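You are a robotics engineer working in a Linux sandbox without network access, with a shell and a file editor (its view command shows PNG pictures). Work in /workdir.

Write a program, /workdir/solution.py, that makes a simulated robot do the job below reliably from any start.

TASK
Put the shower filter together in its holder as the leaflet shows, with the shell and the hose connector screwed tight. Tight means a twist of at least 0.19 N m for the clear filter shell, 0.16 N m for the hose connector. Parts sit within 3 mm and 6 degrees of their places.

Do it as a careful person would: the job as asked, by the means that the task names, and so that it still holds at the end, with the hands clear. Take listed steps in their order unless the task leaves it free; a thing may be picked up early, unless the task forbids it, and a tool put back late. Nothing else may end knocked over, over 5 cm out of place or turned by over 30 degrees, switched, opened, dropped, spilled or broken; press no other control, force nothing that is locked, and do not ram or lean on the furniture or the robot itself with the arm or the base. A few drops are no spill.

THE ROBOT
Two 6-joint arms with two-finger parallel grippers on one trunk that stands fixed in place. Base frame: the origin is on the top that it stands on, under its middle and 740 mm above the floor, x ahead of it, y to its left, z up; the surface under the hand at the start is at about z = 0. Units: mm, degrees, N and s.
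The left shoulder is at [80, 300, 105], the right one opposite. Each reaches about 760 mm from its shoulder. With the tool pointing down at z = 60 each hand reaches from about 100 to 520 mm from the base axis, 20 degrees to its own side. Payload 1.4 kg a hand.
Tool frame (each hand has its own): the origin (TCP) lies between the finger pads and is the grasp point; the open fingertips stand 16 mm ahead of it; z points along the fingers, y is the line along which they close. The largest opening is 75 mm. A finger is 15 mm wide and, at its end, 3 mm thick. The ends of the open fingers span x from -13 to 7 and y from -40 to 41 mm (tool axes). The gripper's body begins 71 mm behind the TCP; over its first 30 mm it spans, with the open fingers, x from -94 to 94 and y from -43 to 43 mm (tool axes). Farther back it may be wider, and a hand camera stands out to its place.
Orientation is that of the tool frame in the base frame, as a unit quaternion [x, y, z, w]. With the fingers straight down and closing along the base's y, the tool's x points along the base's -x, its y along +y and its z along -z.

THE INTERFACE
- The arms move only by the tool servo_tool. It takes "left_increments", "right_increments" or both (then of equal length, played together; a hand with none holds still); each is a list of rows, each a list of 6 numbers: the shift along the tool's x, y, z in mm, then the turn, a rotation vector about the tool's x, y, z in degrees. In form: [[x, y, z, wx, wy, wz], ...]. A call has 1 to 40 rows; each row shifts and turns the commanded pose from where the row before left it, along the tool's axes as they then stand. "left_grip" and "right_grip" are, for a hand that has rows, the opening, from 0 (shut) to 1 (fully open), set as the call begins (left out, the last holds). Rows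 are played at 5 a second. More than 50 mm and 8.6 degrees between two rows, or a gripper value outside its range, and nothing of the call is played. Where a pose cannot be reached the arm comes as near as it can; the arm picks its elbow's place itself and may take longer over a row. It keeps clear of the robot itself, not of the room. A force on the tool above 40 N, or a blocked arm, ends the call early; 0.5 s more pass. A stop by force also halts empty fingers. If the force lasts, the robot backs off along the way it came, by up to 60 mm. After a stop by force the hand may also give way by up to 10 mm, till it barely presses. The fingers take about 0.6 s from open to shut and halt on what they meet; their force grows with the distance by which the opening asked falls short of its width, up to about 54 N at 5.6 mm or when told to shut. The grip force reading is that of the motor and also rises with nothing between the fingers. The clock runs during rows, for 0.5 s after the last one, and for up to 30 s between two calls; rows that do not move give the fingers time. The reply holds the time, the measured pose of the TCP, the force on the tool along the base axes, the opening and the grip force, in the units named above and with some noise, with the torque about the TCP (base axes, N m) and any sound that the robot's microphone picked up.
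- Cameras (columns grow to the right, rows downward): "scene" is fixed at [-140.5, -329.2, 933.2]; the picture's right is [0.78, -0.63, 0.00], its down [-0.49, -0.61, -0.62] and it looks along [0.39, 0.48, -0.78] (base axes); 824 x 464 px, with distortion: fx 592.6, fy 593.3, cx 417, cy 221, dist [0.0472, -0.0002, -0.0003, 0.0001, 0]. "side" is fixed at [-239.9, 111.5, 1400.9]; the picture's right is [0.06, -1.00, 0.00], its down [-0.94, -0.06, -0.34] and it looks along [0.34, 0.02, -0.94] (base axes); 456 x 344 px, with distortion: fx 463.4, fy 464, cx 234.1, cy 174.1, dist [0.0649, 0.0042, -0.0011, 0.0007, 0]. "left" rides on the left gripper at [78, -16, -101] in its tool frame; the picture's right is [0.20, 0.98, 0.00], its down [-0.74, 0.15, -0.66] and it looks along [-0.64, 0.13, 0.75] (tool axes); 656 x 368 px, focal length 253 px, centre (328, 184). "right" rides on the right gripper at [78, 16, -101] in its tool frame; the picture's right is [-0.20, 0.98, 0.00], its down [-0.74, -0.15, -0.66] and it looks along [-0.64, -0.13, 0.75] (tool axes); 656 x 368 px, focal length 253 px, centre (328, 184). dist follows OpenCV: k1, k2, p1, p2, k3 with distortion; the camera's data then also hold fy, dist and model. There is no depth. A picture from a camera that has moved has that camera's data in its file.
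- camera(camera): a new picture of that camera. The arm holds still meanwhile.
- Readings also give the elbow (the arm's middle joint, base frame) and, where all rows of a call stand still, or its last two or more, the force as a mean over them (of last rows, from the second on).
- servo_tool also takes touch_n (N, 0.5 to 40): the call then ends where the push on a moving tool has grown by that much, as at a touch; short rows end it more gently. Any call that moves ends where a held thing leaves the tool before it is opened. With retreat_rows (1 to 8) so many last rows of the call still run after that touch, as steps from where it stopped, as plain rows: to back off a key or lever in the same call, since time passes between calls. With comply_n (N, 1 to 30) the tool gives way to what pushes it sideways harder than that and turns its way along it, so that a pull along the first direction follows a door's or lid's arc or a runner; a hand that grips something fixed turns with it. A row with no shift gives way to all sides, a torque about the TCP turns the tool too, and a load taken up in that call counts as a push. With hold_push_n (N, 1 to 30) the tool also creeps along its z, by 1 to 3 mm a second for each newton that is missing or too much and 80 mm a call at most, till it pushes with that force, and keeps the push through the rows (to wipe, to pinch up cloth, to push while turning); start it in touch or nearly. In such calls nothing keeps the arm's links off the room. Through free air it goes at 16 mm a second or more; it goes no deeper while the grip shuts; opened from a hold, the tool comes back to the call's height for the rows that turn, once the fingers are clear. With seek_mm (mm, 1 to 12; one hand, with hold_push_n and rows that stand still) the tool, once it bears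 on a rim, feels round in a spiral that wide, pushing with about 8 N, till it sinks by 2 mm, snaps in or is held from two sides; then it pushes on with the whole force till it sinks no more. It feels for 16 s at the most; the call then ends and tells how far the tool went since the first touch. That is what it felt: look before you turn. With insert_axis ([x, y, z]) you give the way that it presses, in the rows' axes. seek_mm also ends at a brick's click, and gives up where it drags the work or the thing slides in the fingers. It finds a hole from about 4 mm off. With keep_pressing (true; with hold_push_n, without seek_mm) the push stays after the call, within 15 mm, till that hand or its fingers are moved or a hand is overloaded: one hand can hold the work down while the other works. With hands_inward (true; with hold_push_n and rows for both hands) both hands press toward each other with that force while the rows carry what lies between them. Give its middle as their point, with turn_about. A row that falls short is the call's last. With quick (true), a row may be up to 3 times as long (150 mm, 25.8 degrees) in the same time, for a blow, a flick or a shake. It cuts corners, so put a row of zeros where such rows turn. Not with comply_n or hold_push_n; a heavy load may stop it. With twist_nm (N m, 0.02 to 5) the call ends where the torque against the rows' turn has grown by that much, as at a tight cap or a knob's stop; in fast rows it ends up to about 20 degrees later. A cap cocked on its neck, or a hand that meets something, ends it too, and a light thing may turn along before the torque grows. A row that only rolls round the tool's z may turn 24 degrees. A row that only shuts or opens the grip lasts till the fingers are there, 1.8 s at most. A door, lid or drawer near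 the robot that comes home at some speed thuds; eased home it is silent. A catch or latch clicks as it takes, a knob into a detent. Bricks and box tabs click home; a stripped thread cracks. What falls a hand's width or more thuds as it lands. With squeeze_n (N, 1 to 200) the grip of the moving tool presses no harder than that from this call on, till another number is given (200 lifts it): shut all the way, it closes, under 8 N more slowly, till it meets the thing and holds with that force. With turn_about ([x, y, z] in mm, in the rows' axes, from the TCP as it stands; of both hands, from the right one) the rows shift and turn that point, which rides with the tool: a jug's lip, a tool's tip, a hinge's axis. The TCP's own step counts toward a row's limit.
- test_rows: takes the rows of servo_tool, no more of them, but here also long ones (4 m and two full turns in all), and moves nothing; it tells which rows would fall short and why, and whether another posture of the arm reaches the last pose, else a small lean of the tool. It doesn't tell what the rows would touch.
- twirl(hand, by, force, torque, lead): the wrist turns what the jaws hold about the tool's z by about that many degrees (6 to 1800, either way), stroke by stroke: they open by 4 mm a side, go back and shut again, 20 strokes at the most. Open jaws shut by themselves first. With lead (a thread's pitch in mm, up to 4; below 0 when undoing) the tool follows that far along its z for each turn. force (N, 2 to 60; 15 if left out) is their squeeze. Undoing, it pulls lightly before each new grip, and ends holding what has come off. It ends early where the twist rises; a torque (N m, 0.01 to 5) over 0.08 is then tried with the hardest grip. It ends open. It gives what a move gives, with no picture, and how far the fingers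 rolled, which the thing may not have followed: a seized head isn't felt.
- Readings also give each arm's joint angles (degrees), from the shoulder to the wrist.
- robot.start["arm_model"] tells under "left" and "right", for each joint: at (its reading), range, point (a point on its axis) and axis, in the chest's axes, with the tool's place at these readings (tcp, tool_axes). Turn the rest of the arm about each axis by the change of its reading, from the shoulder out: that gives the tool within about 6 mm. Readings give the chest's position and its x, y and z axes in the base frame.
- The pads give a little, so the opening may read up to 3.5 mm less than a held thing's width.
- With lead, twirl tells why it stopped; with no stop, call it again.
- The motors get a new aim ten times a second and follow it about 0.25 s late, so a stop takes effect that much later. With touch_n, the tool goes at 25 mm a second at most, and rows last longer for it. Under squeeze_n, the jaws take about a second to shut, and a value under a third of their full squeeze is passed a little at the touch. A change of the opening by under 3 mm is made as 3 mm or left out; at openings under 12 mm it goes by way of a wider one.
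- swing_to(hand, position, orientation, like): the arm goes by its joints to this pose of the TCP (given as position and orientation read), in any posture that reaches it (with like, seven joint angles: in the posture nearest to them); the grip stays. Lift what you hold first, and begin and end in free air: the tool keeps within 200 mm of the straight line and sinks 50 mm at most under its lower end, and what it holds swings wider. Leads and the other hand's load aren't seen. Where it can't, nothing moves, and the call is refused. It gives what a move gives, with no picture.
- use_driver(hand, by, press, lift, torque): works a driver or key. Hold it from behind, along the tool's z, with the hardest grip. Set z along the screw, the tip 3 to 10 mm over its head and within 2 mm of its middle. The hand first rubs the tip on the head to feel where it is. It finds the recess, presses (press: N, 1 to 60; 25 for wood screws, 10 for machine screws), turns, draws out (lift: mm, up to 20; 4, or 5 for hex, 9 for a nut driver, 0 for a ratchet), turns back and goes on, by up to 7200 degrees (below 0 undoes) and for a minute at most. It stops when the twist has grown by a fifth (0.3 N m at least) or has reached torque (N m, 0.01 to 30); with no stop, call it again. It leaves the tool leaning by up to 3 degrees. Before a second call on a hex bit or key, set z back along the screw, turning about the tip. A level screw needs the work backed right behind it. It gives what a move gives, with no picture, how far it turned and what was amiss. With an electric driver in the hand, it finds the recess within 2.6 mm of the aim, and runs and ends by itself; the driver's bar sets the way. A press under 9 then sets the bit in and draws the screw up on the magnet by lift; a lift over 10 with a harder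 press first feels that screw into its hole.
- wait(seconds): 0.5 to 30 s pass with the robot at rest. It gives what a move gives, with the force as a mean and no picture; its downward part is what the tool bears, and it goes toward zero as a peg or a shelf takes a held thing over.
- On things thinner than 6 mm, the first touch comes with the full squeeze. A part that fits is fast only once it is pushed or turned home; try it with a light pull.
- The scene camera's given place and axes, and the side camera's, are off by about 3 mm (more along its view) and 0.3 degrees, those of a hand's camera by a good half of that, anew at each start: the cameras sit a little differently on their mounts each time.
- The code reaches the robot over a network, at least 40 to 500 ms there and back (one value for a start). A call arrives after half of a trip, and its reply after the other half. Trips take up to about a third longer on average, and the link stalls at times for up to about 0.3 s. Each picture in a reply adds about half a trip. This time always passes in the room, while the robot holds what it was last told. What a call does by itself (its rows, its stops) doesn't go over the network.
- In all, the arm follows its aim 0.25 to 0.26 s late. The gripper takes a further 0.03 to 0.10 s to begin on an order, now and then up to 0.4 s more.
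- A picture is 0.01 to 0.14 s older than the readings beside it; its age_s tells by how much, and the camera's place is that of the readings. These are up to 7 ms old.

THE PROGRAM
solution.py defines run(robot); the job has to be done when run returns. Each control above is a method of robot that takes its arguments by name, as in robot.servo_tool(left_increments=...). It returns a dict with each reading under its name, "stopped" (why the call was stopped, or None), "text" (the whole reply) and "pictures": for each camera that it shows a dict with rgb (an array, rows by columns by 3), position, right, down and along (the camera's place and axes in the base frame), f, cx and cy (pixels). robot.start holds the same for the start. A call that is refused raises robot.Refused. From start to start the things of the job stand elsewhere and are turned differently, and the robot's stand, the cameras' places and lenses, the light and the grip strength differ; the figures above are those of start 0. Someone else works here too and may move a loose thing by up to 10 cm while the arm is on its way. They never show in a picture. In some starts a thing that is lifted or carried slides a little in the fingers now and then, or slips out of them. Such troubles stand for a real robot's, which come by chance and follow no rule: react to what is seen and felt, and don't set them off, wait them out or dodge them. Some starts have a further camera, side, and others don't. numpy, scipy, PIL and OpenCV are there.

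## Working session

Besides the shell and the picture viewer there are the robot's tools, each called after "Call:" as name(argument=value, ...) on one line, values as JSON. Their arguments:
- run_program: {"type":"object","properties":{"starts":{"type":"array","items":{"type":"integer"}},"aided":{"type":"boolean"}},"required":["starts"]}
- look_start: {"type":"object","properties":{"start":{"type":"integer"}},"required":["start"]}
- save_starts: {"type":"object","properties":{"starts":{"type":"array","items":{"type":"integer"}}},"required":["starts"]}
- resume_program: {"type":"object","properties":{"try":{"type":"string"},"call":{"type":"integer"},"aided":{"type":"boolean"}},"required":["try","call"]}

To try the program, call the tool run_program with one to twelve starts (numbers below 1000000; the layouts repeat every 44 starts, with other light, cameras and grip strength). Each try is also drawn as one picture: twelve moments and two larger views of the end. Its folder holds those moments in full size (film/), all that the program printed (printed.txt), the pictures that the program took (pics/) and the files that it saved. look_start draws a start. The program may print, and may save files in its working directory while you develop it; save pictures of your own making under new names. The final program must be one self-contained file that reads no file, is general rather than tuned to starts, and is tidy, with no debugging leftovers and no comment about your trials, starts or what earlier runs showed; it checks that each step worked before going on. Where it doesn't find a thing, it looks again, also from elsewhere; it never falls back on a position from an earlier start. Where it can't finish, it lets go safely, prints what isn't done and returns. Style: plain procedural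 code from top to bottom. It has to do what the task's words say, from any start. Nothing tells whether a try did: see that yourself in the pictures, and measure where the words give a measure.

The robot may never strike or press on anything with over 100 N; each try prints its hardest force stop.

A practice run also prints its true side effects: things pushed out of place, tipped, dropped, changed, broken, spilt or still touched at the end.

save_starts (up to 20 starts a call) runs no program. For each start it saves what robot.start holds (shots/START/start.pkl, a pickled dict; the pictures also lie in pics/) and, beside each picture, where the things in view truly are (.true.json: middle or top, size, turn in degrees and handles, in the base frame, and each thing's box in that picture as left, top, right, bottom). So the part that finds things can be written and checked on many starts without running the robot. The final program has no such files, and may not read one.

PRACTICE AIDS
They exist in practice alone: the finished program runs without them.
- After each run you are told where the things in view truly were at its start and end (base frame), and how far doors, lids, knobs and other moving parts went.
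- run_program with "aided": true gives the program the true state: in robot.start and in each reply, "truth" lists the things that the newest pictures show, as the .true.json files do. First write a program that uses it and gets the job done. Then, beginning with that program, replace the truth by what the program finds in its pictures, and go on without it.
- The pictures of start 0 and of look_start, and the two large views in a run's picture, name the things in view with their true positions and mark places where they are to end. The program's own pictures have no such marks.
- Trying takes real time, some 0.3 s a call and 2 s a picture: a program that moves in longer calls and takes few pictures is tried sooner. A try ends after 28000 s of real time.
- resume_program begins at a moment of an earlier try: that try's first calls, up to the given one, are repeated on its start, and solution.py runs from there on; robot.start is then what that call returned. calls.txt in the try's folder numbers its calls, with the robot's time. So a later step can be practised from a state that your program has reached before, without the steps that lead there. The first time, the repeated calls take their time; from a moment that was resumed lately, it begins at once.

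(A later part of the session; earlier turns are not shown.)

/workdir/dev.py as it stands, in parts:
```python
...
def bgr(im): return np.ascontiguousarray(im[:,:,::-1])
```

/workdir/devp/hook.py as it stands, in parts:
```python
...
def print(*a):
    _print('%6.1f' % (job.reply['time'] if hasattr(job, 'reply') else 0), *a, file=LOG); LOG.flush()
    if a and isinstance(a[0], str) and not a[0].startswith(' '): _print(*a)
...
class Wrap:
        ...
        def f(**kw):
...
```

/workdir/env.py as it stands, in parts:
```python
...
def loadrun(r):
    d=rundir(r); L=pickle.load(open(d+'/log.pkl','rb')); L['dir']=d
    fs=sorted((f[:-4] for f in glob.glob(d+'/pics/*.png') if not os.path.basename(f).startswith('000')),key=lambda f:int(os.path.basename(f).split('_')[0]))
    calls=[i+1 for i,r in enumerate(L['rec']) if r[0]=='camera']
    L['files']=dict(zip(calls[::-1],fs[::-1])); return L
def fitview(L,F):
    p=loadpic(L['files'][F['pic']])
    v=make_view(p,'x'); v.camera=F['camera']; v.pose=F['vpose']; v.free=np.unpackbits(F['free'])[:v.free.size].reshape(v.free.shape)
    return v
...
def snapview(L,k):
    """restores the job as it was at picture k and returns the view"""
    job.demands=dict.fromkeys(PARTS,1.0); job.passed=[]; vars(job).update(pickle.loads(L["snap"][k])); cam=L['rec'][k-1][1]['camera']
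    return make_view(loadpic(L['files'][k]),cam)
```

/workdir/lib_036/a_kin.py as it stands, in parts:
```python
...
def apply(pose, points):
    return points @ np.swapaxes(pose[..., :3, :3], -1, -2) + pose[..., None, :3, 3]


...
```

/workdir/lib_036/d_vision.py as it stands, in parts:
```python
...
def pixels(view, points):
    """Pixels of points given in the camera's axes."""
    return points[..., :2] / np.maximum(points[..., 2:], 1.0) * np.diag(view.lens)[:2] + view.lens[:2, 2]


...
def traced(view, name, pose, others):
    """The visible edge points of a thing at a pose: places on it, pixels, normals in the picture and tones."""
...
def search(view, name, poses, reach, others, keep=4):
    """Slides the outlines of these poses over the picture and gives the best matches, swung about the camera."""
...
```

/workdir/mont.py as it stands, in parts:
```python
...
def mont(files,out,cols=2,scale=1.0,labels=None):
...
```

```bash
cd /workdir; cat lg.sh; grep -n "plan\|Trouble\|>> \|STATE" runs/037_start500017/log.txt | cut -c1-200 | head -120
```

```text
#!/bin/bash
# lg.sh RUN from to [all]: log lines between robot times
awk -v a=$2 -v b=$3 '$1+0>=a && $1+0<=b' runs/$1/log.txt | ( [ -n "$4" ] && cat || grep -v "^ *[0-9.]*   fit \|  guess \|STATE" ) | cut -c1-190
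8:   8.6   >> learn_arm ['right'] call 4
15:  38.3   >> learn_arm ['left'] call 12
28:  92.7   >> inspect ['core', 'left'] call 27
47: 108.4   >> inspect ['shell', 'right'] call 29
73: 121.8   >> inspect ['connector', 'right'] call 32
106: 128.6   >> inspect ['sleeve', 'right'] call 34
125: 132.8   >> inspect ['strainer', 'right'] call 36
148: 136.6   STATE 38 ('strainer',)
149: 136.6   >> inspect ['strainer', 'right'] call 38
172: 141.5  plan strainer right 0 True 33 upright
173: 141.5   >> take ['strainer'] call 40
185: 157.4   STATE 51 ('right',)
186: 157.4   >> seat ['right'] call 51
203: 182.6   >> let_go ['right'] call 63
205: 187.9   >> review_stack [] call 67
208: 187.9   STATE 67 ('core',)
209: 187.9   >> inspect ['core', 'right'] call 67
225: 195.0  plan core right 15 True 0 upright
226: 195.0   >> take ['core'] call 69
238: 220.8   STATE 84 ('right',)
239: 220.8   >> seat ['right'] call 84
259: 256.2   >> let_go ['right'] call 102
262: 264.8   >> review_stack [] call 106
271: 264.8   STATE 106 ('core',)
272: 264.8   >> find ['core'] call 106
274: 270.6   >> inspect ['core', 'right'] call 109
290: 277.0  plan core right 80 False 235 lying
291: 277.0   >> take ['core'] call 111
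303: 293.5   >> put_down ['right'] call 122
307: 309.3   >> let_go ['right'] call 127
308: 313.0   STATE 129 ('core',)
309: 313.0   >> inspect ['core', 'right'] call 129
325: 315.7  plan core right 60 False 90 lying
326: 315.7   >> take ['core'] call 131
338: 339.2   >> put_down ['right'] call 143
342: 362.9   >> let_go ['right'] call 149
343: 366.7   STATE 151 ('core',)
344: 366.7   >> inspect ['core', 'right'] call 151
360: 370.6  plan core right 15 True 1 upright
361: 370.6   >> take ['core'] call 153
373: 394.1   STATE 168 ('right',)
374: 394.1   >> seat ['right'] call 168
394: 426.4   >> let_go ['right'] call 184
397: 434.8   >> review_stack [] call 188
406: 434.8   STATE 188 ('core',)
407: 434.8   >> find ['core'] call 188
409: 440.6   >> inspect ['core', 'right'] call 191
426: 447.7  plan core right 80 False 231 lying
427: 447.7   >> take ['core'] call 193
439: 463.2   >> put_down ['right'] call 203
443: 479.6   >> let_go ['right'] call 208
444: 483.4   STATE 210 ('core',)
445: 483.4   >> inspect ['core', 'left'] call 210
465: 498.0  plan core left 60 False 61 lying
466: 498.0   >> take ['core'] call 213
478: 514.7   >> put_down ['left'] call 223
482: 530.3   >> let_go ['left'] call 228
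483: 534.2   STATE 230 ('core',)
484: 534.2   >> inspect ['core', 'right'] call 230
500: 547.7  plan core right 15 True 1 upright
501: 547.7   >> take ['core'] call 233
513: 587.0   STATE 256 ('right',)
514: 587.0   >> seat ['right'] call 256
540: 625.3   >> let_go ['right'] call 276
543: 633.7   >> review_stack [] call 280
552: 633.7   STATE 280 ('core',)
553: 633.7   >> find ['core'] call 280
555: 639.4   >> inspect ['core', 'right'] call 283
571: 646.2  plan core right 80 False 241 lying
572: 646.2   >> take ['core'] call 285
584: 665.7   >> put_down ['right'] call 297
588: 683.0   >> let_go ['right'] call 302
589: 686.6   STATE 304 ('core',)
590: 686.6   >> inspect ['core', 'right'] call 304
606: 689.2  plan core right 60 False 92 lying
607: 689.2   >> take ['core'] call 306
619: 714.6   >> put_down ['right'] call 319
623: 738.6   >> let_go ['right'] call 325
624: 742.4   STATE 327 ('core',)
625: 742.4   >> inspect ['core', 'right'] call 327
641: 748.1  plan core right 15 True 1 upright
642: 748.1   >> take ['core'] call 329
654: 766.8   STATE 340 ('right',)
655: 766.8   >> seat ['right'] call 340
675: 804.0   >> let_go ['right'] call 359
677: 812.2   >> review_stack [] call 363
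686: 812.2   STATE 363 ('core',)
687: 812.2   >> find ['core'] call 363
689: 817.8   >> inspect ['core', 'right'] call 366
705: 821.9  plan core right 60 False 103 lying
706: 821.9   >> take ['core'] call 368
718: 841.8   >> put_down ['right'] call 379
722: 866.5   >> let_go ['right'] call 385
723: 870.0   STATE 387 ('core',)
724: 870.0   >> inspect ['core', 'right'] call 387
740: 874.1  plan core right 15 True 1 upright
741: 874.1   >> take ['core'] call 389
753: 895.6   STATE 403 ('right',)
754: 895.6   >> seat ['right'] call 403
774: 920.7   >> let_go ['right'] call 416
776: 929.2   >> review_stack [] call 420
785: 929.2   STATE 420 ('core',)
786: 929.2   >> find ['core'] call 420
788: 934.8   >> inspect ['core', 'right'] call 423
805: 941.4  plan core right -90 False 196 lying
806: 941.4   >> take ['core'] call 425
818: 965.1   >> put_down ['right'] call 440
822: 977.8   >> let_go ['right'] call 444
823: 981.5   STATE 446 ('core',)
824: 981.5   >> inspect ['core', 'left'] call 446
841: 995.0  plan core left 60 False 60 lying
842: 995.0   >> take ['core'] call 449
854:1017.2   >> put_down ['left'] call 461
858:1033.6   >> let_go ['left'] call 466
859:1037.3   STATE 468 ('core',)
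860:1037.3   >> inspect ['core', 'right'] call 468
876:1050.8  plan core right 15 True 1 upright
877:1050.8   >> take ['core'] call 471
889:1075.9   STATE 487 ('right',)
890:1075.9   >> seat ['right'] call 487
```

View /workdir/runs/037_start500017/film.png

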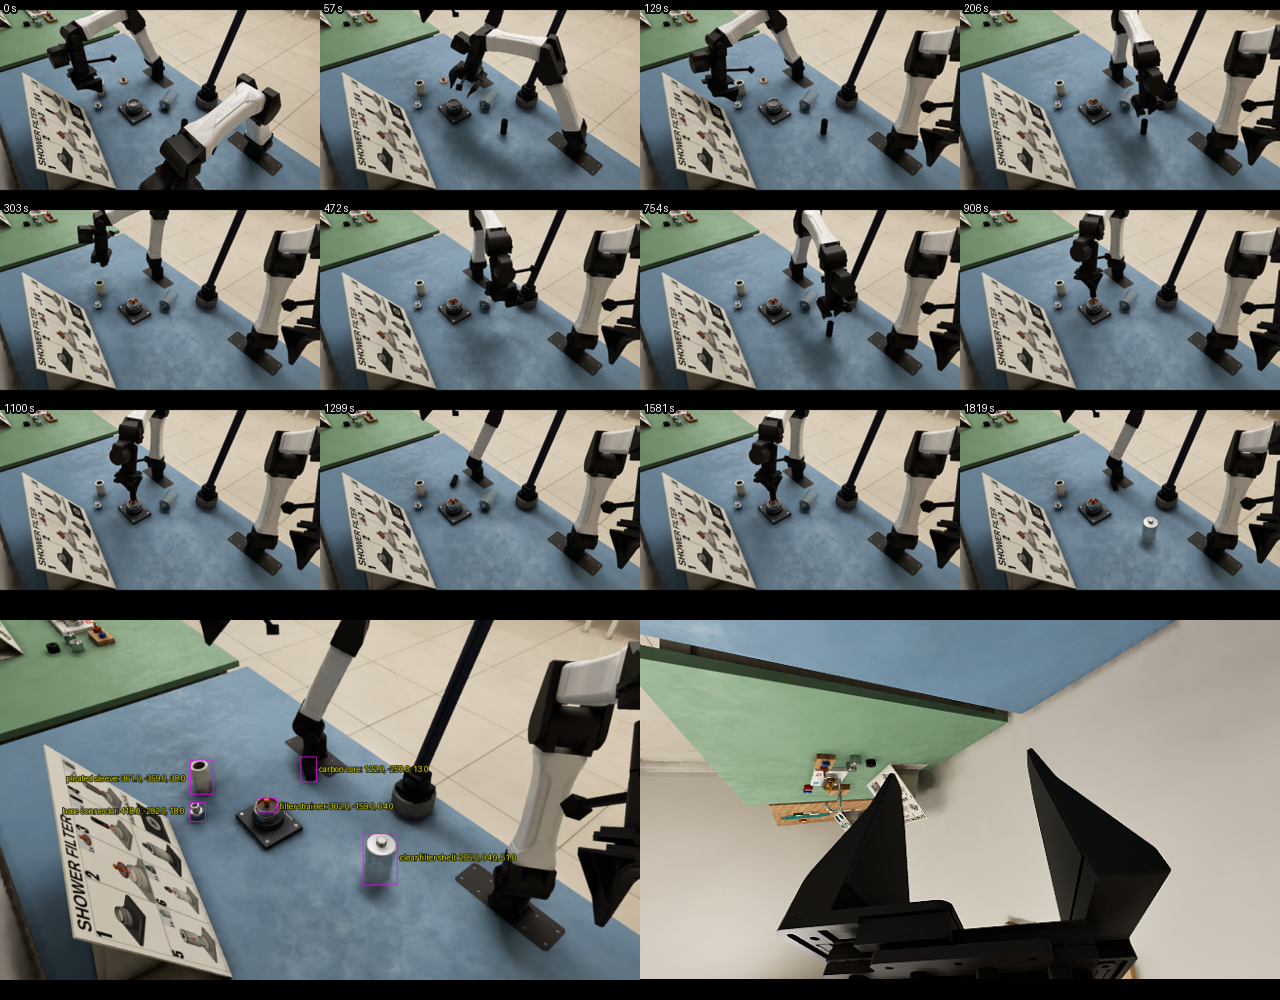

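```bash
cd /workdir && sed -n 225,272p runs/037_start500017/log.txt | cut -c1-220; sed -n 373,406p runs/037_start500017/log.txt | cut -c1-220; sed -n 513,552p runs/037_start500017/log.txt | cut -c1-220; sed -n 296,335p lib/f_job.py
```

```text
 195.0  plan core right 15 True 0 upright
 195.0   >> take ['core'] call 69
 201.0    settle 2.9
 205.8   fit 114 pic 74 right fit_on_table core sup 0.63 108 [ 4.8  0.6 -2.8  0.4 -0.1 -0. ] at [211.3  77.4  -2.2]
 205.8   fit 115 pic 74 right fit_on_table core sup 0.63 108 [ 2.   1.1 -2.8  0.4 -0.1 -0. ] at [211.3  77.4  -2.3]
 205.8    see_part core 0.66 0.63
 209.0    settle 3.2
 213.5   fit 116 pic 79 right fit_on_table core sup 0.52 108 [-1.5 -0.9  2.   0.  -0.  -0. ] at [209.9  76.9  -0.3]
 213.5   fit 117 pic 79 right fit_on_table core sup 0.52 108 [-0.9  1.2  1.9  0.  -0.  -0. ] at [209.9  76.9  -0.3]
 213.5    see_part core 0.81 0.52
 215.1    settle 2.1
 220.8   fit 118 pic 84 right see_load core sup 0.51 64 [ 0.9 -0.5 -0.  -0.1  0.7 -0. ] at [210.6  77.1  16.8]
 220.8   fit 119 pic 84 right see_load core sup 0.51 64 [ 0.9 -0.5 -0.1 -0.1  0.8 -0. ] at [210.6  77.1  16.7]
 220.8   STATE 84 ('right',)
 220.8   >> seat ['right'] call 84
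 226.7   fit 120 pic 86 right sight_holder holder sup 0.42 235 [-0.1 -0.5  0.5 -0.1  0.1 -0.1] at [ 308.7 -153.6    0.5]
 226.7   fit 121 pic 86 right see_load core sup 0.54 65 [ 0.4 -0.1 -0.4 -0.1 -0.2  0. ] at [ 307.9 -151.4  120.2]
 226.7   fit 122 pic 86 right see_load core sup 0.54 65 [ 0.5 -0.1 -0.4 -0.1 -0.1  0. ] at [ 307.9 -151.4  120.1]
 226.7   fit 123 pic 86 right see_seated strainer sup 0.46 32 [-0.5 -0.8 -0.5  0.  -0.   0. ] at [ 308.2 -153.7   49.5]
 226.7    off [ 2.01  3.78 35.23] tilt [-0.6 -0.3]
 235.4    trimmed [0.13 0.09 2.56]
 235.4   fit 124 pic 91 right sight_holder holder sup 0.41 237 [-0.5  0.4 -0.1  0.1  0.4 -0.1] at [ 308.3 -152.6   -0.1]
 235.4   fit 125 pic 91 right see_load core sup 0.50 66 [-0.1  0.2 -0.1  0.1  0.1 -0. ] at [ 308.1 -154.1   87.8]
 235.4   fit 126 pic 91 right see_load core sup 0.50 66 [-0.1  0.2 -0.   0.1  0.   0. ] at [ 308.1 -154.1   87.8]
 235.4   fit 127 pic 91 right see_seated strainer sup 0.00 0 [0. 0. 0. 0. 0. 0.] at [ 308.9 -153.    50. ]
 235.4    off [-0.59 -0.45  2.61] tilt [-1.4 -1.1]
 251.5    trimmed [-0.06 -0.27 -0.35]
 251.5   fit 128 pic 100 right sight_holder holder sup 0.39 239 [-0.5  0.9  0.1  0.   0.3  0. ] at [ 308.4 -152.1    0.1]
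 251.5   fit 129 pic 100 right see_load core sup 0.51 64 [-0.1  0.1  0.1  0.1  0.   0. ] at [ 308.3 -154.2   84.9]
 251.5   fit 130 pic 100 right see_load core sup 0.51 64 [-0.2  0.1  0.1  0.  -0.   0. ] at [ 308.3 -154.2   84.9]
 251.5   fit 131 pic 100 right see_seated strainer sup 0.00 0 [ 0.  0.  0.  0.  0. -0.] at [ 308.8 -153.1   50. ]
 251.5    off [-0.11 -0.5  -0.37] tilt [-1.1 -0.7]
 254.4    dip [ 308.3 -155.6   73.6] 70.0 [-1.49, -0.65, 3.25]
 256.2    low [-0.2  0.  11.2] 61.8 [0.22, -0.45, 7.54]
 256.2   >> let_go ['right'] call 102
 256.2   REPLY 103 None ["right joints allow a turn about the tool's z of: [130.0, -120.0]", 'heard: thud']
 264.8   fit 132 pic 106 right sight_holder holder sup 0.39 251 [-2.2  0.6 -0.3  0.4  0.1 -0.1] at [ 306.6 -152.5   -0.3]
 264.8   >> review_stack [] call 106
 264.8   fit 133 pic 106 right see_seated core sup 0.02 86 [-1.5  0.3 -4.4  0.  -0.1  0. ] at [ 307.5 -152.7   50.6]
 264.8    review core 0.02 0.04 -4.404659985115735
 264.8   fit 134 pic 106 right <genexpr> core sup 0.12 88 [ 4.7 -7.1 -1.9  2.  -3.1 -0. ] at [ 313.9 -159.9   53.1]
 264.8   fit 135 pic 106 right <genexpr> core sup 0.10 107 [ 4.4 -7.3 -0.6  1.1 -2.8  0. ] at [ 313.6 -160.1   62.4]
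 264.8   fit 136 pic 106 right <genexpr> core sup 0.11 109 [ 3.5 -8.2 -3.  -1.1 -1.1  0. ] at [ 312.8 -161.    68. ]
 264.8   fit 137 pic 106 right <genexpr> core sup 0.09 108 [ 2.8 -8.9 -4.1 -0.1 -0.9  0. ] at [ 312.1 -161.7   74.9]
 264.8   fit 138 pic 106 right see_seated strainer sup 0.45 32 [ 0.  -0.4 -1.2  0.  -0.   0. ] at [ 309.  -153.4   48.8]
 264.8    review strainer 0.45 1.0 -1.2414927382218295
 264.8   STATE 106 ('core',)
 264.8   >> find ['core'] call 106
 394.1   STATE 168 ('right',)
 394.1   >> seat ['right'] call 168
 400.2   fit 185 pic 170 right sight_holder holder sup 0.40 246 [-0.4 -0.1  0.4  0.1  0.1 -0. ] at [ 308.6 -153.1    0.4]
 400.2   fit 186 pic 170 right see_load core sup 0.52 67 [ 0.3  0.  -0.2 -0.1 -0.2  0. ] at [ 308.6 -154.6  123.1]
 400.2   fit 187 pic 170 right see_load core sup 0.52 67 [ 0.4  0.  -0.3 -0.1 -0.2  0. ] at [ 308.6 -154.6  123.1]
 400.2   fit 188 pic 170 right see_seated strainer sup 0.52 32 [-0.4  0.1 -0.2  0.  -0.   0. ] at [ 308.6 -152.9   49.8]
 400.2    off [ 3.06  0.18 37.85] tilt [-0.8  0.3]
 407.2    trimmed [ 0.31 -0.08 -0.81]
 407.2   fit 189 pic 174 right sight_holder holder sup 0.42 242 [-0.8  0.2 -0.  -0.1  0.3  0. ] at [ 308.2 -152.8   -0. ]
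 407.2   fit 190 pic 174 right see_load core sup 0.49 66 [ 0.  -0.  -0.2  0.   0.8 -0. ] at [ 308.4 -153.5   84.2]
 407.2   fit 191 pic 174 right see_load core sup 0.49 67 [ 0.  -0.  -0.2  0.   0.8 -0. ] at [ 308.4 -153.5   84.2]
 407.2   fit 192 pic 174 right see_seated strainer sup 0.00 0 [0. 0. 0. 0. 0. 0.] at [ 308.9 -153.    50. ]
 407.2    off [-0.4  -0.62 -1.01] tilt [-0.6 -0.3]
 421.5    trimmed [ 0.12 -0.16  0.05]
 421.5   fit 193 pic 182 right sight_holder holder sup 0.40 242 [-0.   0.3  0.   0.   0.2 -0.1] at [ 308.8 -152.8    0. ]
 421.5   fit 194 pic 182 right see_load core sup 0.49 67 [ 0.   0.  -0.1  0.1  0.1 -0. ] at [ 308.9 -152.8   84.8]
 421.5   fit 195 pic 182 right see_load core sup 0.49 67 [ 0.   0.  -0.1  0.1  0.2 -0. ] at [ 309.  -152.8   84.7]
 421.5   fit 196 pic 182 right see_seated strainer sup 0.00 0 [ 0.  0.  0.  0.  0. -0.] at [ 308.9 -153.    50. ]
 421.5    off [ 0.15 -0.16 -0.04] tilt [-0.5 -0.7]
 424.4    dip [ 308.6 -153.3   73.5] 70.0 [-1.63, -1.13, 1.95]
 426.4    low [-0.4  0.2 11.1] 61.8 [-0.19, -0.28, 7.48]
 426.4   >> let_go ['right'] call 184
 426.4   REPLY 185 None ["right joints allow a turn about the tool's z of: [130.0, -120.0]", 'heard: thud']
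 434.8   fit 197 pic 188 right sight_holder holder sup 0.37 247 [-0.8 -0.3  0.1  0.4  0.1 -0.2] at [ 308.1 -153.4    0.1]
 434.8   >> review_stack [] call 188
 434.8   fit 198 pic 188 right see_seated core sup 0.03 88 [-1.3  0.5 -3.3 -0.  -0.1 -0. ] at [ 307.2 -152.7   51.7]
 434.8    review core 0.03 0.05 -3.273195753446764
 434.8   fit 199 pic 188 right <genexpr> core sup 0.13 88 [-8.9  0.3 -0.8  2.4  0.5 -0. ] at [ 299.7 -153.2   54.2]
 434.8   fit 200 pic 188 right <genexpr> core sup 0.14 109 [-8.9  0.2 -0.5  3.2  0.7  0. ] at [ 299.7 -153.3   62.5]
 434.8   fit 201 pic 188 right <genexpr> core sup 0.12 109 [-9.7 -1.4 -2.5  0.1  2.4 -0. ] at [ 299.  -154.9   68.5]
 434.8   fit 202 pic 188 right <genexpr> core sup 0.08 108 [  2.4 -10.2  -2.7  -0.7  -0.8   0. ] at [ 311.4 -163.3   76.3]
 434.8   fit 203 pic 188 right see_seated strainer sup 0.48 32 [ 0.2 -0.4 -0.6  0.   0.  -0. ] at [ 308.9 -153.5   49.4]
 434.8    review strainer 0.48 1.0 -0.5787699651111495
 434.8   STATE 188 ('core',)
 587.0   STATE 256 ('right',)
 587.0   >> seat ['right'] call 256
 593.1   fit 255 pic 258 right sight_holder holder sup 0.42 224 [ 0.2 -1.1  0.7 -0.1  0.1 -0.1] at [ 308.9 -154.3    0.7]
 593.1   fit 256 pic 258 right see_load core sup 0.54 66 [ 0.4 -0.  -0.2 -0.  -0.5 -0. ] at [ 308.9 -152.9  125.5]
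 593.1   fit 257 pic 258 right see_load core sup 0.54 66 [ 0.4 -0.  -0.1 -0.1 -0.7 -0. ] at [ 308.8 -152.9  125.6]
 593.1   fit 258 pic 258 right see_seated strainer sup 0.50 32 [ 0.2 -0.8 -0.1  0.  -0.   0. ] at [ 308.8 -153.8   49.9]
 593.1    off [ 3.39  3.17 40.68] tilt [-1.7 -0.6]
 602.0    trimmed [ 0.17  0.28 -1.78]
 602.0   fit 259 pic 263 right sight_holder holder sup 0.41 240 [ 0.2 -0.4 -0.2 -0.1  0.1 -0. ] at [ 308.9 -153.4   -0.2]
 602.0   fit 260 pic 263 right see_load core sup 0.50 66 [-0.2  0.  -0.1  0.1  0.8  0. ] at [ 308.2 -153.9   83.1]
 602.0   fit 261 pic 263 right see_load core sup 0.50 66 [-0.2  0.  -0.2  0.1  0.9 -0. ] at [ 308.2 -153.9   83. ]
 602.0   fit 262 pic 263 right see_seated strainer sup 0.00 0 [0. 0. 0. 0. 0. 0.] at [ 308.6 -153.    50. ]
 602.0    off [-1.   -0.25 -1.86] tilt [-0.3 -0.1]
 618.2    trimmed [ 2.81  1.23 -1.5 ]
 618.2   fit 263 pic 272 right sight_holder holder sup 0.40 234 [-0.9  0.9  0.1  0.1  0.2  0.1] at [ 307.7 -152.2    0.1]
 618.2   fit 264 pic 272 right see_load core sup 0.52 66 [ 0.1  0.1 -0.1  0.1 -0.  -0. ] at [ 311.9 -152.6   83.5]
 618.2   fit 265 pic 272 right see_load core sup 0.51 66 [ 0.1  0.1 -0.1  0.1 -0.  -0. ] at [ 311.9 -152.6   83.5]
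 618.2   fit 266 pic 272 right see_seated strainer sup 0.00 0 [-0.  0.  0.  0.  0.  0.] at [ 308.7 -153.1   50. ]
 618.2    off [ 2.91  1.18 -1.57] tilt [-1.2 -0.4]
 620.6    trimmed [ 0.07 -0.19 -2.18]
 620.6   fit 267 pic 274 right sight_holder holder sup 0.38 240 [-0.2  0.4 -0.3  0.1  0.1  0. ] at [ 308.5 -152.7   -0.3]
 620.6   fit 268 pic 274 right see_load core sup 0.50 66 [ 0.1  0.  -0.1  0.   0.2 -0. ] at [ 309.  -153.9   83. ]
 620.6   fit 269 pic 274 right see_load core sup 0.50 66 [ 0.1  0.  -0.2  0.   0.3 -0. ] at [ 309.  -153.9   82.9]
 620.6   fit 270 pic 274 right see_seated strainer sup 0.00 0 [ 0.  0.  0.  0.  0. -0.] at [ 308.7 -153.1   50. ]
 620.6    off [ 0.18 -0.19 -2.21] tilt [-0.3 -0. ]
 623.4    dip [ 308.7 -154.3   73.5] 70.0 [-0.45, -0.71, 4.63]
 625.3    low [-0.2 -0.1 11. ] 61.8 [0.36, -0.1, 7.14]
 625.3   >> let_go ['right'] call 276
 625.3   REPLY 277 None ["right joints allow a turn about the tool's z of: [130.0, -120.0]", 'heard: thud']
 633.7   fit 271 pic 280 right sight_holder holder sup 0.38 252 [-0.8  0.   0.4  0.4 -0.1 -0.1] at [ 307.9 -153.1    0.4]
 633.7   >> review_stack [] call 280
 633.7   fit 272 pic 280 right see_seated core sup 0.03 86 [-0.9  0.  -4.1  0.  -0.   0. ] at [ 307.6 -153.2   50.9]
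 633.7    review core 0.03 0.04 -4.069042185829126
 633.7   fit 273 pic 280 right <genexpr> core sup 0.12 88 [-7.7  1.8 -1.   3.7 -0.5 -0. ] at [ 300.8 -151.6   54. ]
 633.7   fit 274 pic 280 right <genexpr> core sup 0.12 108 [-10.1  -1.   -0.6   2.    1.5   0. ] at [ 298.5 -154.5   62.4]
 633.7   fit 275 pic 280 right <genexpr> core sup 0.10 109 [-11.1  -2.8  -2.2  -0.3   2.9  -0. ] at [ 297.5 -156.3   68.8]
 633.7   fit 276 pic 280 right <genexpr> core sup 0.09 109 [-9.  -1.1 -3.3  0.7  1.8 -0. ] at [ 299.5 -154.6   75.7]
 633.7   fit 277 pic 280 right see_seated strainer sup 0.46 32 [ 0.3 -0.4 -0.3  0.   0.   0. ] at [ 308.8 -153.5   49.7]
 633.7    review strainer 0.46 1.0 -0.26312163326955584
 633.7   STATE 280 ('core',)
def dip(hand, height):
    """Lowers or lifts the load's foot by the shoulder alone, which keeps it on its line. Returns the height reached."""
    fall = (height - load_pose(hand)[2, 3]) / slopes_at(hand, job.arms[hand].load[1][:3, 3])[2, 1]
    go(hand, true_joints(hand) + np.outer(np.linspace(0, fall, 7)[1:], np.eye(6)[1]), free=False)
    print("   dip", load_pose(hand)[:3, 3].round(1), height, job.reply.get(hand + "_mean force"))
    return load_pose(hand)[2, 3]


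def lower(hand, height, step):
    """Lowers the load in steps along the holder's axis, till it is at that height or rests on something."""
    start, place = load_pose(hand)[:3, 3], job.things["holder"][:3, 3] + height * UP
    for goal in np.linspace(start, place, int(max(start[2] - height, 0) / step) + 2)[1:]:
        glide(hand, tool_for(hand, goal), step=4.0, free=False)
        print("   low", (load_pose(hand)[:3, 3] - goal).round(1), round(goal[2], 1), job.reply.get(hand + "_mean force"))
        if load_pose(hand)[2, 3] - goal[2] > 9:
            break


def pass_gate(hand, height, onto, within):
    """Sets the load into or over what stands at that height; where it catches, tries again a little to the side."""
    name, part = job.arms[hand].load[0], SHAPES[job.arms[hand].load[0]]
    for offset in ((0, 0), (-1, 0), (0, 0), (-1, 1.3), (-1, -1.3), (1.3, 0), (-2.5, 0)):
        line_up(hand, height, onto, within, turn(2, true_joints(hand)[0])[:, :2] @ offset)
        reached = dip(hand, height - 8)
        if name in SCREWED and height == part.gates[-1][0]:
            if start_thread(hand):
                return
        elif height - part.seat < 8 or reached < height - 4 or dip(hand, height - 12) < height - 4:
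            return
        dip(hand, height + HOVER + 2)
    raise Trouble("the %s does not go onto the %s" % (name, onto))


def seat(hand):
    """Brings the load to its place in the holder and lets go of it."""
    arm = job.arms[hand]
    name, part = arm.load[0], SHAPES[arm.load[0]]
    if not on_holder(load_pose(hand)):
        pose, cost = best_seating(hand, name, inv(arm.load[1]))
        if not np.isfinite(cost):
```

```bash
cd /workdir && cat z3.py; cat devp/hook.py
```

```text
from env import *
L=loadrun('runs/'+sys.argv[1]); h=sys.argv[2]
for i in range(int(sys.argv[3])-1,int(sys.argv[4])):
    k,kw,o=L['rec'][i]
    if k=='camera': print(i+1,'camera',kw,[(t['name'],t['centre'],t['tilt']) for t in o.get('truth',[]) if len(sys.argv)>5 and sys.argv[5] in t['name']]); continue
    print(i+1,k,len(kw.get(h+'_increments',[])),o['time'],o[h+'_position'],read_joints(o,h).round(0),o[h+'_contact_force'],o[h+'_grip_width'],o['stopped'])
import pickle, time, sys, os, traceback
np.set_printoptions(precision=2, suppress=True, linewidth=200)
LOG = open('log.txt', 'w')
_print = print
def print(*a):
    _print('%6.1f' % (job.reply['time'] if hasattr(job, 'reply') else 0), *a, file=LOG); LOG.flush()
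    if a and isinstance(a[0], str) and not a[0].startswith(' '): _print(*a)
SNAP = {}; REC = []; FITS = []; NPIC = [0]
class Wrap:
    def __init__(s, r): s.r = r; s.start = r.start; s.Refused = r.Refused
    def __getattr__(s, k):
        def f(**kw):
            out = getattr(s.r, k)(**kw)
            REC.append((k, kw, {a: b for a, b in out.items() if a != 'pictures'}))
            if k == 'camera':
                NPIC[0] = len(REC)
                SNAP[len(REC)] = slim()
                for t in out.get('truth', []): TRUTH[t['name']] = t
            if out.get('stopped') or 'out of reach' in out.get('text', '') or 'ound' in out.get('text', '') or 'hear' in out.get('text', ''): print('  REPLY', len(REC), out.get('stopped'), [l for l in out['text'].split('\n') if not l.startswith(('left_', 'right_', 'chest', 'time'))])
            return out
        return f
TRUTH = {}
def overlay(view, name, poses, others, size=330):
    uvs = [traced(view, name, p, others)[1] for p in poses]
    al = np.vstack(uvs + [pixels(view, apply(inv(view.pose) @ poses[-1], np.zeros((1, 3)))).clip(0, 300)][:0 if len(uvs[-1]) else 1])
    h, w = view.free.shape
    if not len(al): al = np.array([[0, 0], [w, h]])
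    lo = np.maximum(al.min(0) - 12, 0).astype(int); hi = np.minimum(al.max(0) + 12, [w, h]).astype(int)
    sc = size / max(hi - lo)
    im = cv2.resize(np.ascontiguousarray(view.rgb[lo[1]:hi[1], lo[0]:hi[0], ::-1]), None, fx=sc, fy=sc, interpolation=cv2.INTER_CUBIC)
    for k, uv in enumerate(uvs):
        for p in (uv - lo + .5) * sc - .5: cv2.circle(im, (int(round(p[0])), int(round(p[1]))), 1, (0, 0, 255) if k == len(uvs) - 1 else (0, 255, 0), -1)
    return im
_locate = locate
def locate(view, name, expected, spread, reach, trials=None, others=None):
    fit = _locate(view, name, expected, spread, reach, trials, others)
    oth = dict(in_view() if others is None else others)
    FITS.append(dict(pic=NPIC[0], name=name, camera=view.camera, vpose=view.pose, free=np.packbits(view.free), expected=expected, spread=spread, reach=reach, trials=trials, others=oth, pose=fit.pose, support=fit.support, caller=sys._getframe(1).f_code.co_name))
    print('  fit', len(FITS) - 1, 'pic', NPIC[0], view.camera, FITS[-1]['caller'], name, 'sup %.2f' % fit.support, fit.points, nudge_of(inv(expected) @ fit.pose).round(1), 'at', fit.pose[:3, 3].round(1))
    return fit
def dump():
    pickle.dump(dict(rec=REC, fits=FITS), open('log.pkl', 'wb'))
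NAMES = {'filter strainer': 'strainer', 'carbon core': 'core', 'pleated sleeve': 'sleeve', 'clear filter shell': 'shell', 'hose connector': 'connector'}
def truepose(t):
    if t['name'] == 'leaflet': return frame([*t['centre'][:2], 0], turn(2, t['yaw'] + 90))
    if t['tilt'] < 5: return frame([*t['centre'][:2], 0])
    R = turn(2, t['yaw'] + 180) @ turn(1, 90)
    return frame(np.array(t['centre']) - R[:, 2] * SHAPES[NAMES[t['name']]].height / 2, R)

def slim():
    d = {a: b for a, b in vars(job).items() if a not in ('robot', 'reply')}
    d['arms'] = {h: SimpleNamespace(**{k: (SimpleNamespace(lens=v.lens, free=v.free) if k == 'open_view' else v) for k, v in vars(a).items()}) for h, a in job.arms.items()}
    return pickle.dumps(d)
```

```bash
cd /workdir && cat > gates.py <<'E'
import glob,re,sys
for d in sorted(glob.glob('runs/0[23]*')):
    try: ls=open(d+'/log.txt').read().split('\n')
    except Exception: continue
    if int(d[5:8])<25: continue
    name=None; row=[]
    for l in ls:
        m=re.search(r">> take \['(\w+)'\]",l)
        if m: name=m.group(1)
        if '>> seat' in l: row=[]; on=True
        m=re.search(r" dip \[([^\]]*)\] ([\d.-]+) \[([^\]]*)\]",l)
        if m: row.append('d%.1f/%.0f(%.0f)'%(float(m.group(1).split()[2]),float(m.group(2)),float(m.group(3).split(',')[2])))
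        m=re.search(r" low \[([^\]]*)\] ([\d.-]+) \[([^\]]*)\]",l)
        if m: row.append('l%.1f/%.0f(%.0f)'%(float(m.group(1).split()[2])+float(m.group(2)),float(m.group(2)),float(m.group(3).split(',')[2])))
        if '>> put_down' in l: name=None
        if '>> let_go' in l and name==sys.argv[1]: print(d[5:],' '.join(row)); row=[]
E
python3 gates.py core; python3 - <<'E'
from env import *
L=loadrun('037_start500017')
ims=[]
for k in (86,100,182,274):
    v=snapview(L,k)
    Fs=[F for F in L['fits'] if F['pic']==k]
    v=fitview(L,Fs[-1]); 
    im=bgr(v.rgb); sc=4
    c=pixels(v,apply(inv(v.pose),np.array([[308.8,-153,85.]])))[0].astype(int)
    lo=(c-[82,70]).clip(0); im=cv2.resize(im[lo[1]:lo[1]+140,lo[0]:lo[0]+164],None,fx=sc,fy=sc,interpolation=cv2.INTER_CUBIC)
    im=(255*(im/255.)**0.6).astype(np.uint8)
    for F,col in ((Fs[0],(0,255,0)),(Fs[1],(0,0,255)),(Fs[-1],(255,0,0))):
        for p in (traced(v,F['name'],F['pose'],F['others'])[1]-lo+.5)*sc-.5: cv2.circle(im,(int(round(p[0])),int(round(p[1]))),1,col,-1)
    ims.append(im)
mont(ims,'v/a.png',2)
E
```

```text
026_start18 d68.8/70(-1) l60.1/59(1) l54.5/50(6)
026_start19 d74.8/70(3) d74.6/66(5) d82.2/87(-1) d74.6/70(3) d74.6/66(4) d87.5/87(-1) d71.5/70(0) l59.4/61(1) l51.6/50(6)
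026_start21 d78.1/70(3) d78.1/66(5) d83.8/87(-1) d78.3/70(4) d78.4/66(6) d83.4/87(-1) d70.1/70(-0) l59.8/60(1) l55.3/50(3)
026_start21 d70.3/70(-0) l60.8/60(1) l55.6/50(8)
026_start21 d70.6/70(0) l59.3/60(1) l55.6/50(3)
026_start21 d71.4/70(-0) l58.4/61(1) l53.1/50(2)
026_start22 d66.0/70(-1) l58.4/58(1) l51.5/50(5)
026_start23 d70.0/70(-0) l59.6/60(1) l54.9/50(6)
026_start37 d69.4/70(-0) l59.8/60(1) l53.8/50(6)
027_start20 d71.7/70(-0) l60.6/61(1) l55.9/50(8)
027_start21 d70.1/70(-0) l58.5/60(1) l54.1/50(6)
027_start24 d70.3/70(-0) l59.6/60(1) l52.4/50(4)
027_start25 d69.2/70(-0) l60.4/60(1) l56.8/50(7)
027_start26 d75.6/70(-0) d69.2/66(-1) l55.7/60(1) l55.0/50(4)
027_start59 d68.8/70(-0) l60.2/59(1) l53.0/50(6)
028_start27 d71.1/70(-1) l62.5/60(1) l54.0/50(3)
028_start28 d76.0/70(4) d75.7/66(6) d87.3/87(-0) d75.9/70(4) d75.9/66(6) d88.5/87(0) d71.2/70(-0) l60.3/61(1) l53.7/50(6)
028_start29 d72.6/70(-0) l60.7/61(1) l57.1/50(10)
028_start30 d70.8/70(1) l60.4/60(1) l53.0/50(7)
028_start31 d69.4/70(-1) l61.7/60(1) l54.2/50(8)
028_start32 d72.4/70(-0) l62.6/61(-1) l56.0/50(9)
028_start33 d71.6/70(-0) l59.5/61(1) l53.5/50(3)
028_start34 d70.9/70(0) l58.9/60(1) l54.0/50(4)
028_start35 d75.6/70(1) d75.5/66(3) d89.8/87(1) d75.7/70(1) d75.5/66(4) d88.6/87(-1) d68.3/70(-1) l59.1/59(1) l53.3/50(2)
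029_start0 d70.3/70(-0) l59.8/60(0) l54.8/50(7)
029_start2 d68.7/70(-0) l59.4/59(1) l53.5/50(7)
029_start39 d71.4/70(-0) l59.1/61(1) l55.6/50(9)
029_start40 d68.2/70(-1) l59.8/59(1) l53.6/50(7)
029_start41 d75.2/70(2) d74.4/66(4) d86.9/87(0) d74.8/70(3) d74.5/66(4) d87.4/87(-1) d75.2/70(2) d74.4/66(4) d87.7/87(-0) d74.7/70(3) d74.5/66(5) d85.9/87(-0) d74.3/70(3) d74.2/66(5) d86.4/87(-1) d69.0/70(-0) l60.8/60(1) l53.2/50(0)
029_start43 d70.6/70(-0) l59.0/60(1) l52.7/50(3)
029_start8 d71.6/70(0) l58.5/61(1) l54.3/50(8)
030_start1101 d71.7/70(0) l59.9/61(1) l55.3/50(7)
030_start1202 d70.2/70(-1) l62.4/60(1) l55.6/50(6)
030_start1303 d71.0/70(0) l58.6/60(1) l53.5/50(3)
030_start1404 d72.4/70(-0) l61.9/61(1) l57.3/50(7)
030_start1505 d75.3/70(5) d64.3/66(3) l57.3/57(1) l52.8/50(2)
030_start1606 d68.5/70(-0) l58.0/59(1) l56.6/50(3)
030_start1707 d73.8/70(4) l73.9/62(8)
030_start1707 d70.5/70(-0) l58.0/60(1) l54.6/50(3)
030_start1808 d68.6/70(-0) l57.5/59(0) l56.6/50(4)
030_start1909 d69.6/70(-1) l58.4/60(1) l54.9/50(3)
030_start3 d72.0/70(1) l57.7/61(1) l56.3/50(7)
030_start43 d70.8/70(-0) l59.4/60(1) l52.1/50(7)
030_start8 d71.1/70(-0) l59.5/61(1) l55.1/50(3)
034_start1606 d69.7/70(-1) l57.8/60(1) l55.2/50(3)
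034_start2012 d70.1/70(-1) l59.9/60(1) l54.8/50(8)
034_start2113 d69.5/70(0) l59.7/60(1) l53.7/50(3)
034_start2214 d74.5/70(0) d69.1/66(-1) l58.3/60(0) l53.7/50(4)
034_start2315 d71.2/70(0) l58.8/61(1) l54.9/50(4)
034_start2416 d69.5/70(-0) l59.5/60(1) l53.8/50(8)
034_start2517 d69.7/70(0) l60.8/60(1) l55.1/50(8)
034_start8 d70.0/70(0) l59.7/60(1) l56.7/50(9)
035_start2214 d71.0/70(-0) l59.2/60(1) l53.4/50(6)
035_start2315 d70.9/70(0) l58.6/60(1) l54.8/50(3)
035_start2618 d67.6/70(-0) l56.8/59(1) l55.9/50(6)
035_start2719 d69.3/70(0) l58.5/60(1) l54.4/50(10)
035_start2820 d70.4/70(-0) l59.5/60(1) l55.8/50(8)
035_start2921 d66.2/70(-1) l57.1/58(1) l52.7/50(2)
035_start3022 d70.1/70(-0) l59.0/60(1) l52.9/50(6)
035_start3123 d71.0/70(-0) l60.7/60(1) l56.8/50(10)
037_start500012 d75.4/70(3) d75.3/66(6) d88.3/87(-0) d75.5/70(4) d75.6/66(6) d88.5/87(-0) d75.7/70(4) d66.7/66(3) l58.3/58(1) l53.0/50(2)
037_start500013 d72.4/70(0) l59.9/61(1) l53.2/50(6)
037_start500014 d70.4/70(-0) l59.9/60(1) l52.0/50(2)
037_start500015 d70.3/70(-1) l59.6/60(1) l55.5/50(6)
037_start500016 d69.6/70(-0) l60.1/60(1) l56.6/50(10)
037_start500017 d73.6/70(3) l73.0/62(8)
037_start500017 d73.5/70(2) l72.9/62(7)
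037_start500017 d73.5/70(5) l72.8/62(7)
037_start500017 d73.9/70(2) l73.1/62(6)
037_start500017 d73.9/70(3) l73.3/62(6)
037_start500017 d73.7/70(2) l73.1/62(7)
037_start500017 d74.0/70(2) d73.8/66(5) l73.0/62(7)
037_start500017 d73.0/70(5) l72.6/62(7)
037_start500017 d73.7/70(3) l73.2/62(6)
037_start500018 d70.2/70(-0) l57.5/60(1) l56.5/50(7)
037_start500019 d76.8/70(4) d76.1/66(4) d82.5/87(-0) d76.4/70(4) d76.2/66(4) d84.0/87(-0) d74.0/70(1) l58.3/62(1) l53.7/50(3)
037_start500020 d69.0/70(-1) l58.8/60(1) l53.0/50(9)
037_start500021 d72.6/70(0) l60.5/61(1) l53.0/50(7)
037_start500022 d68.6/70(-0) l59.6/59(1) l52.7/50(6)
037_start500023 d73.1/70(0) l61.2/62(1) l53.1/50(1)
```

View /workdir/v/a.png

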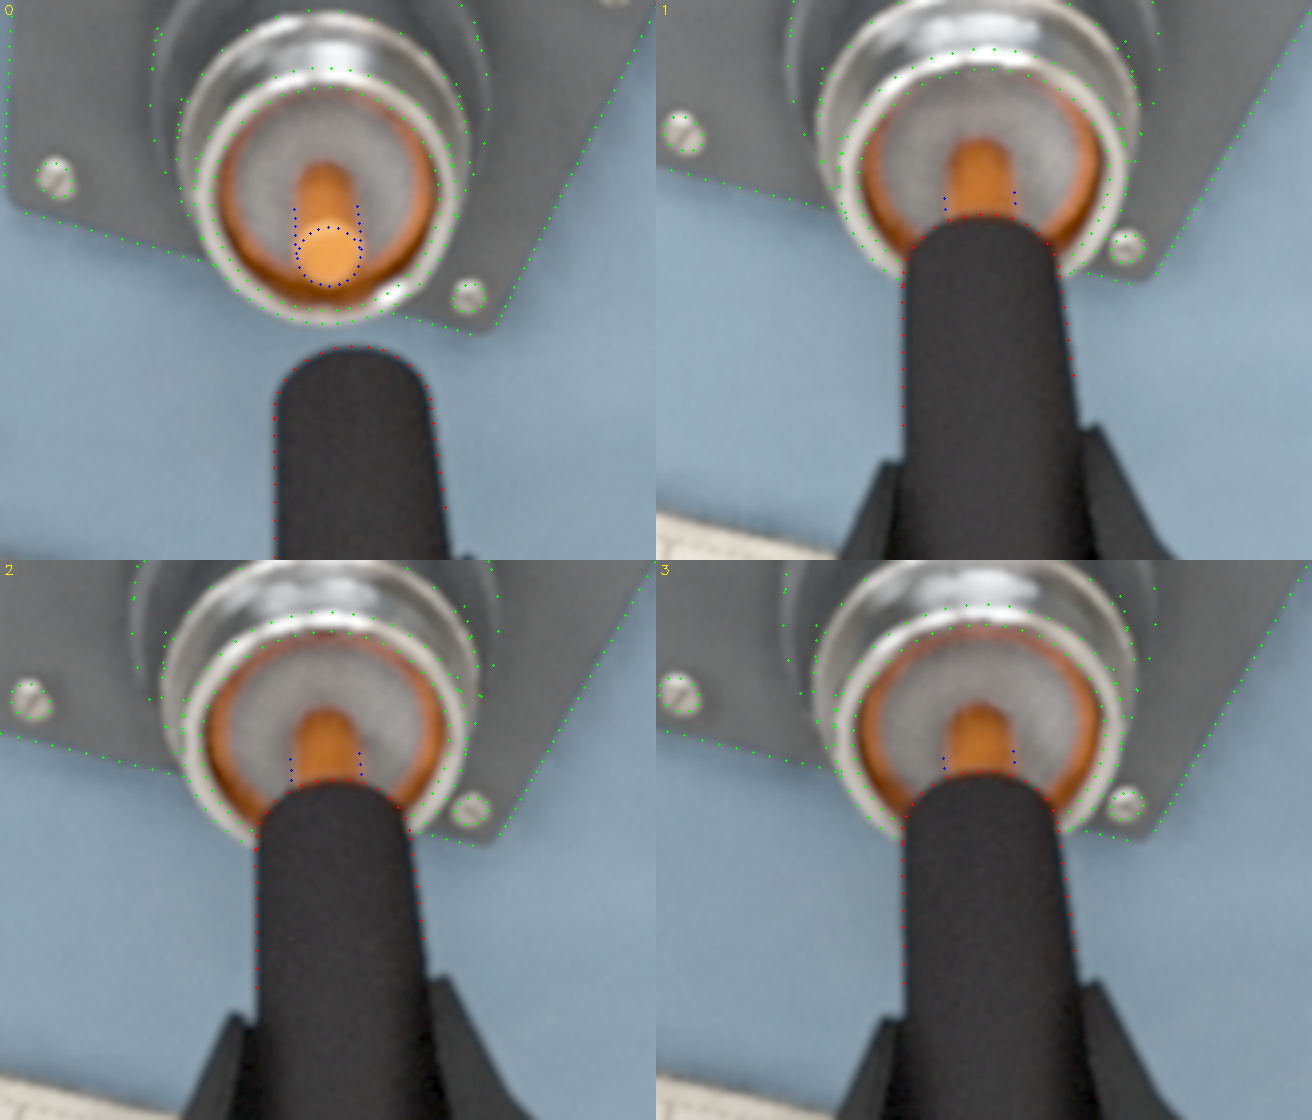

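```bash
cd /workdir && for n in sleeve strainer shell connector; do echo == $n; python3 gates.py $n | awk '{n=gsub(/ d/," d"); print n, $0}' | sort -n | (head -3; echo ..; cat | tail -14) | cut -c1-260; done; cat tt.py
```

```text
== sleeve
2 026_start18 d123.1/122(-0) l104.0/105(1) l86.0/88(1) l68.2/70(1) d57.8/52(4) l57.0/50(4)
2 026_start21 d123.8/122(-0) l104.1/106(1) l86.7/88(1) l67.6/70(1) d59.9/52(4) l58.5/50(5)
2 026_start21 d124.6/122(-0) l105.5/106(1) l87.7/88(1) l69.2/70(1) d58.1/52(3) l56.8/50(4)
..
== strainer
1 026_start18 d50.8/52(-0) l49.3/45(3)
1 026_start19 d52.7/52(-0) l49.9/45(2)
1 026_start22 d51.6/52(-0) l49.7/45(3)
..
== shell
3 026_start18 d123.4/122(-2) l103.6/106(1) l85.7/88(0) l67.9/70(0) d58.8/52(1) d58.3/69(-5)
3 026_start19 d123.2/122(-1) l103.3/106(0) l86.0/88(0) l66.9/70(0) d58.1/52(2) d57.9/68(-7)
3 026_start22 d123.0/122(-1) l103.9/105(1) l86.0/88(0) l69.8/70(0) d58.3/52(2) d58.1/68(-3)
..
== connector
2 026_start18 d147.1/143(2) d147.1/158(-5)
2 026_start19 d146.5/143(0) d147.7/158(-4)
2 026_start22 d146.5/143(1) d147.3/157(-8)
..
import pickle,sys
L=pickle.load(open('runs/%s/log.pkl'%sys.argv[1],'rb'))
last={}
for i,(k,kw,out) in enumerate(L['rec']):
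    for t in out.get('truth',[]):
        if sys.argv[2] in t['name']:
            v=(tuple(t['centre']),t['tilt'])
            if v!=last.get(t['name']): print(i+1,out.get('time'),t['name'],v,t['yaw']); last[t['name']]=v
```

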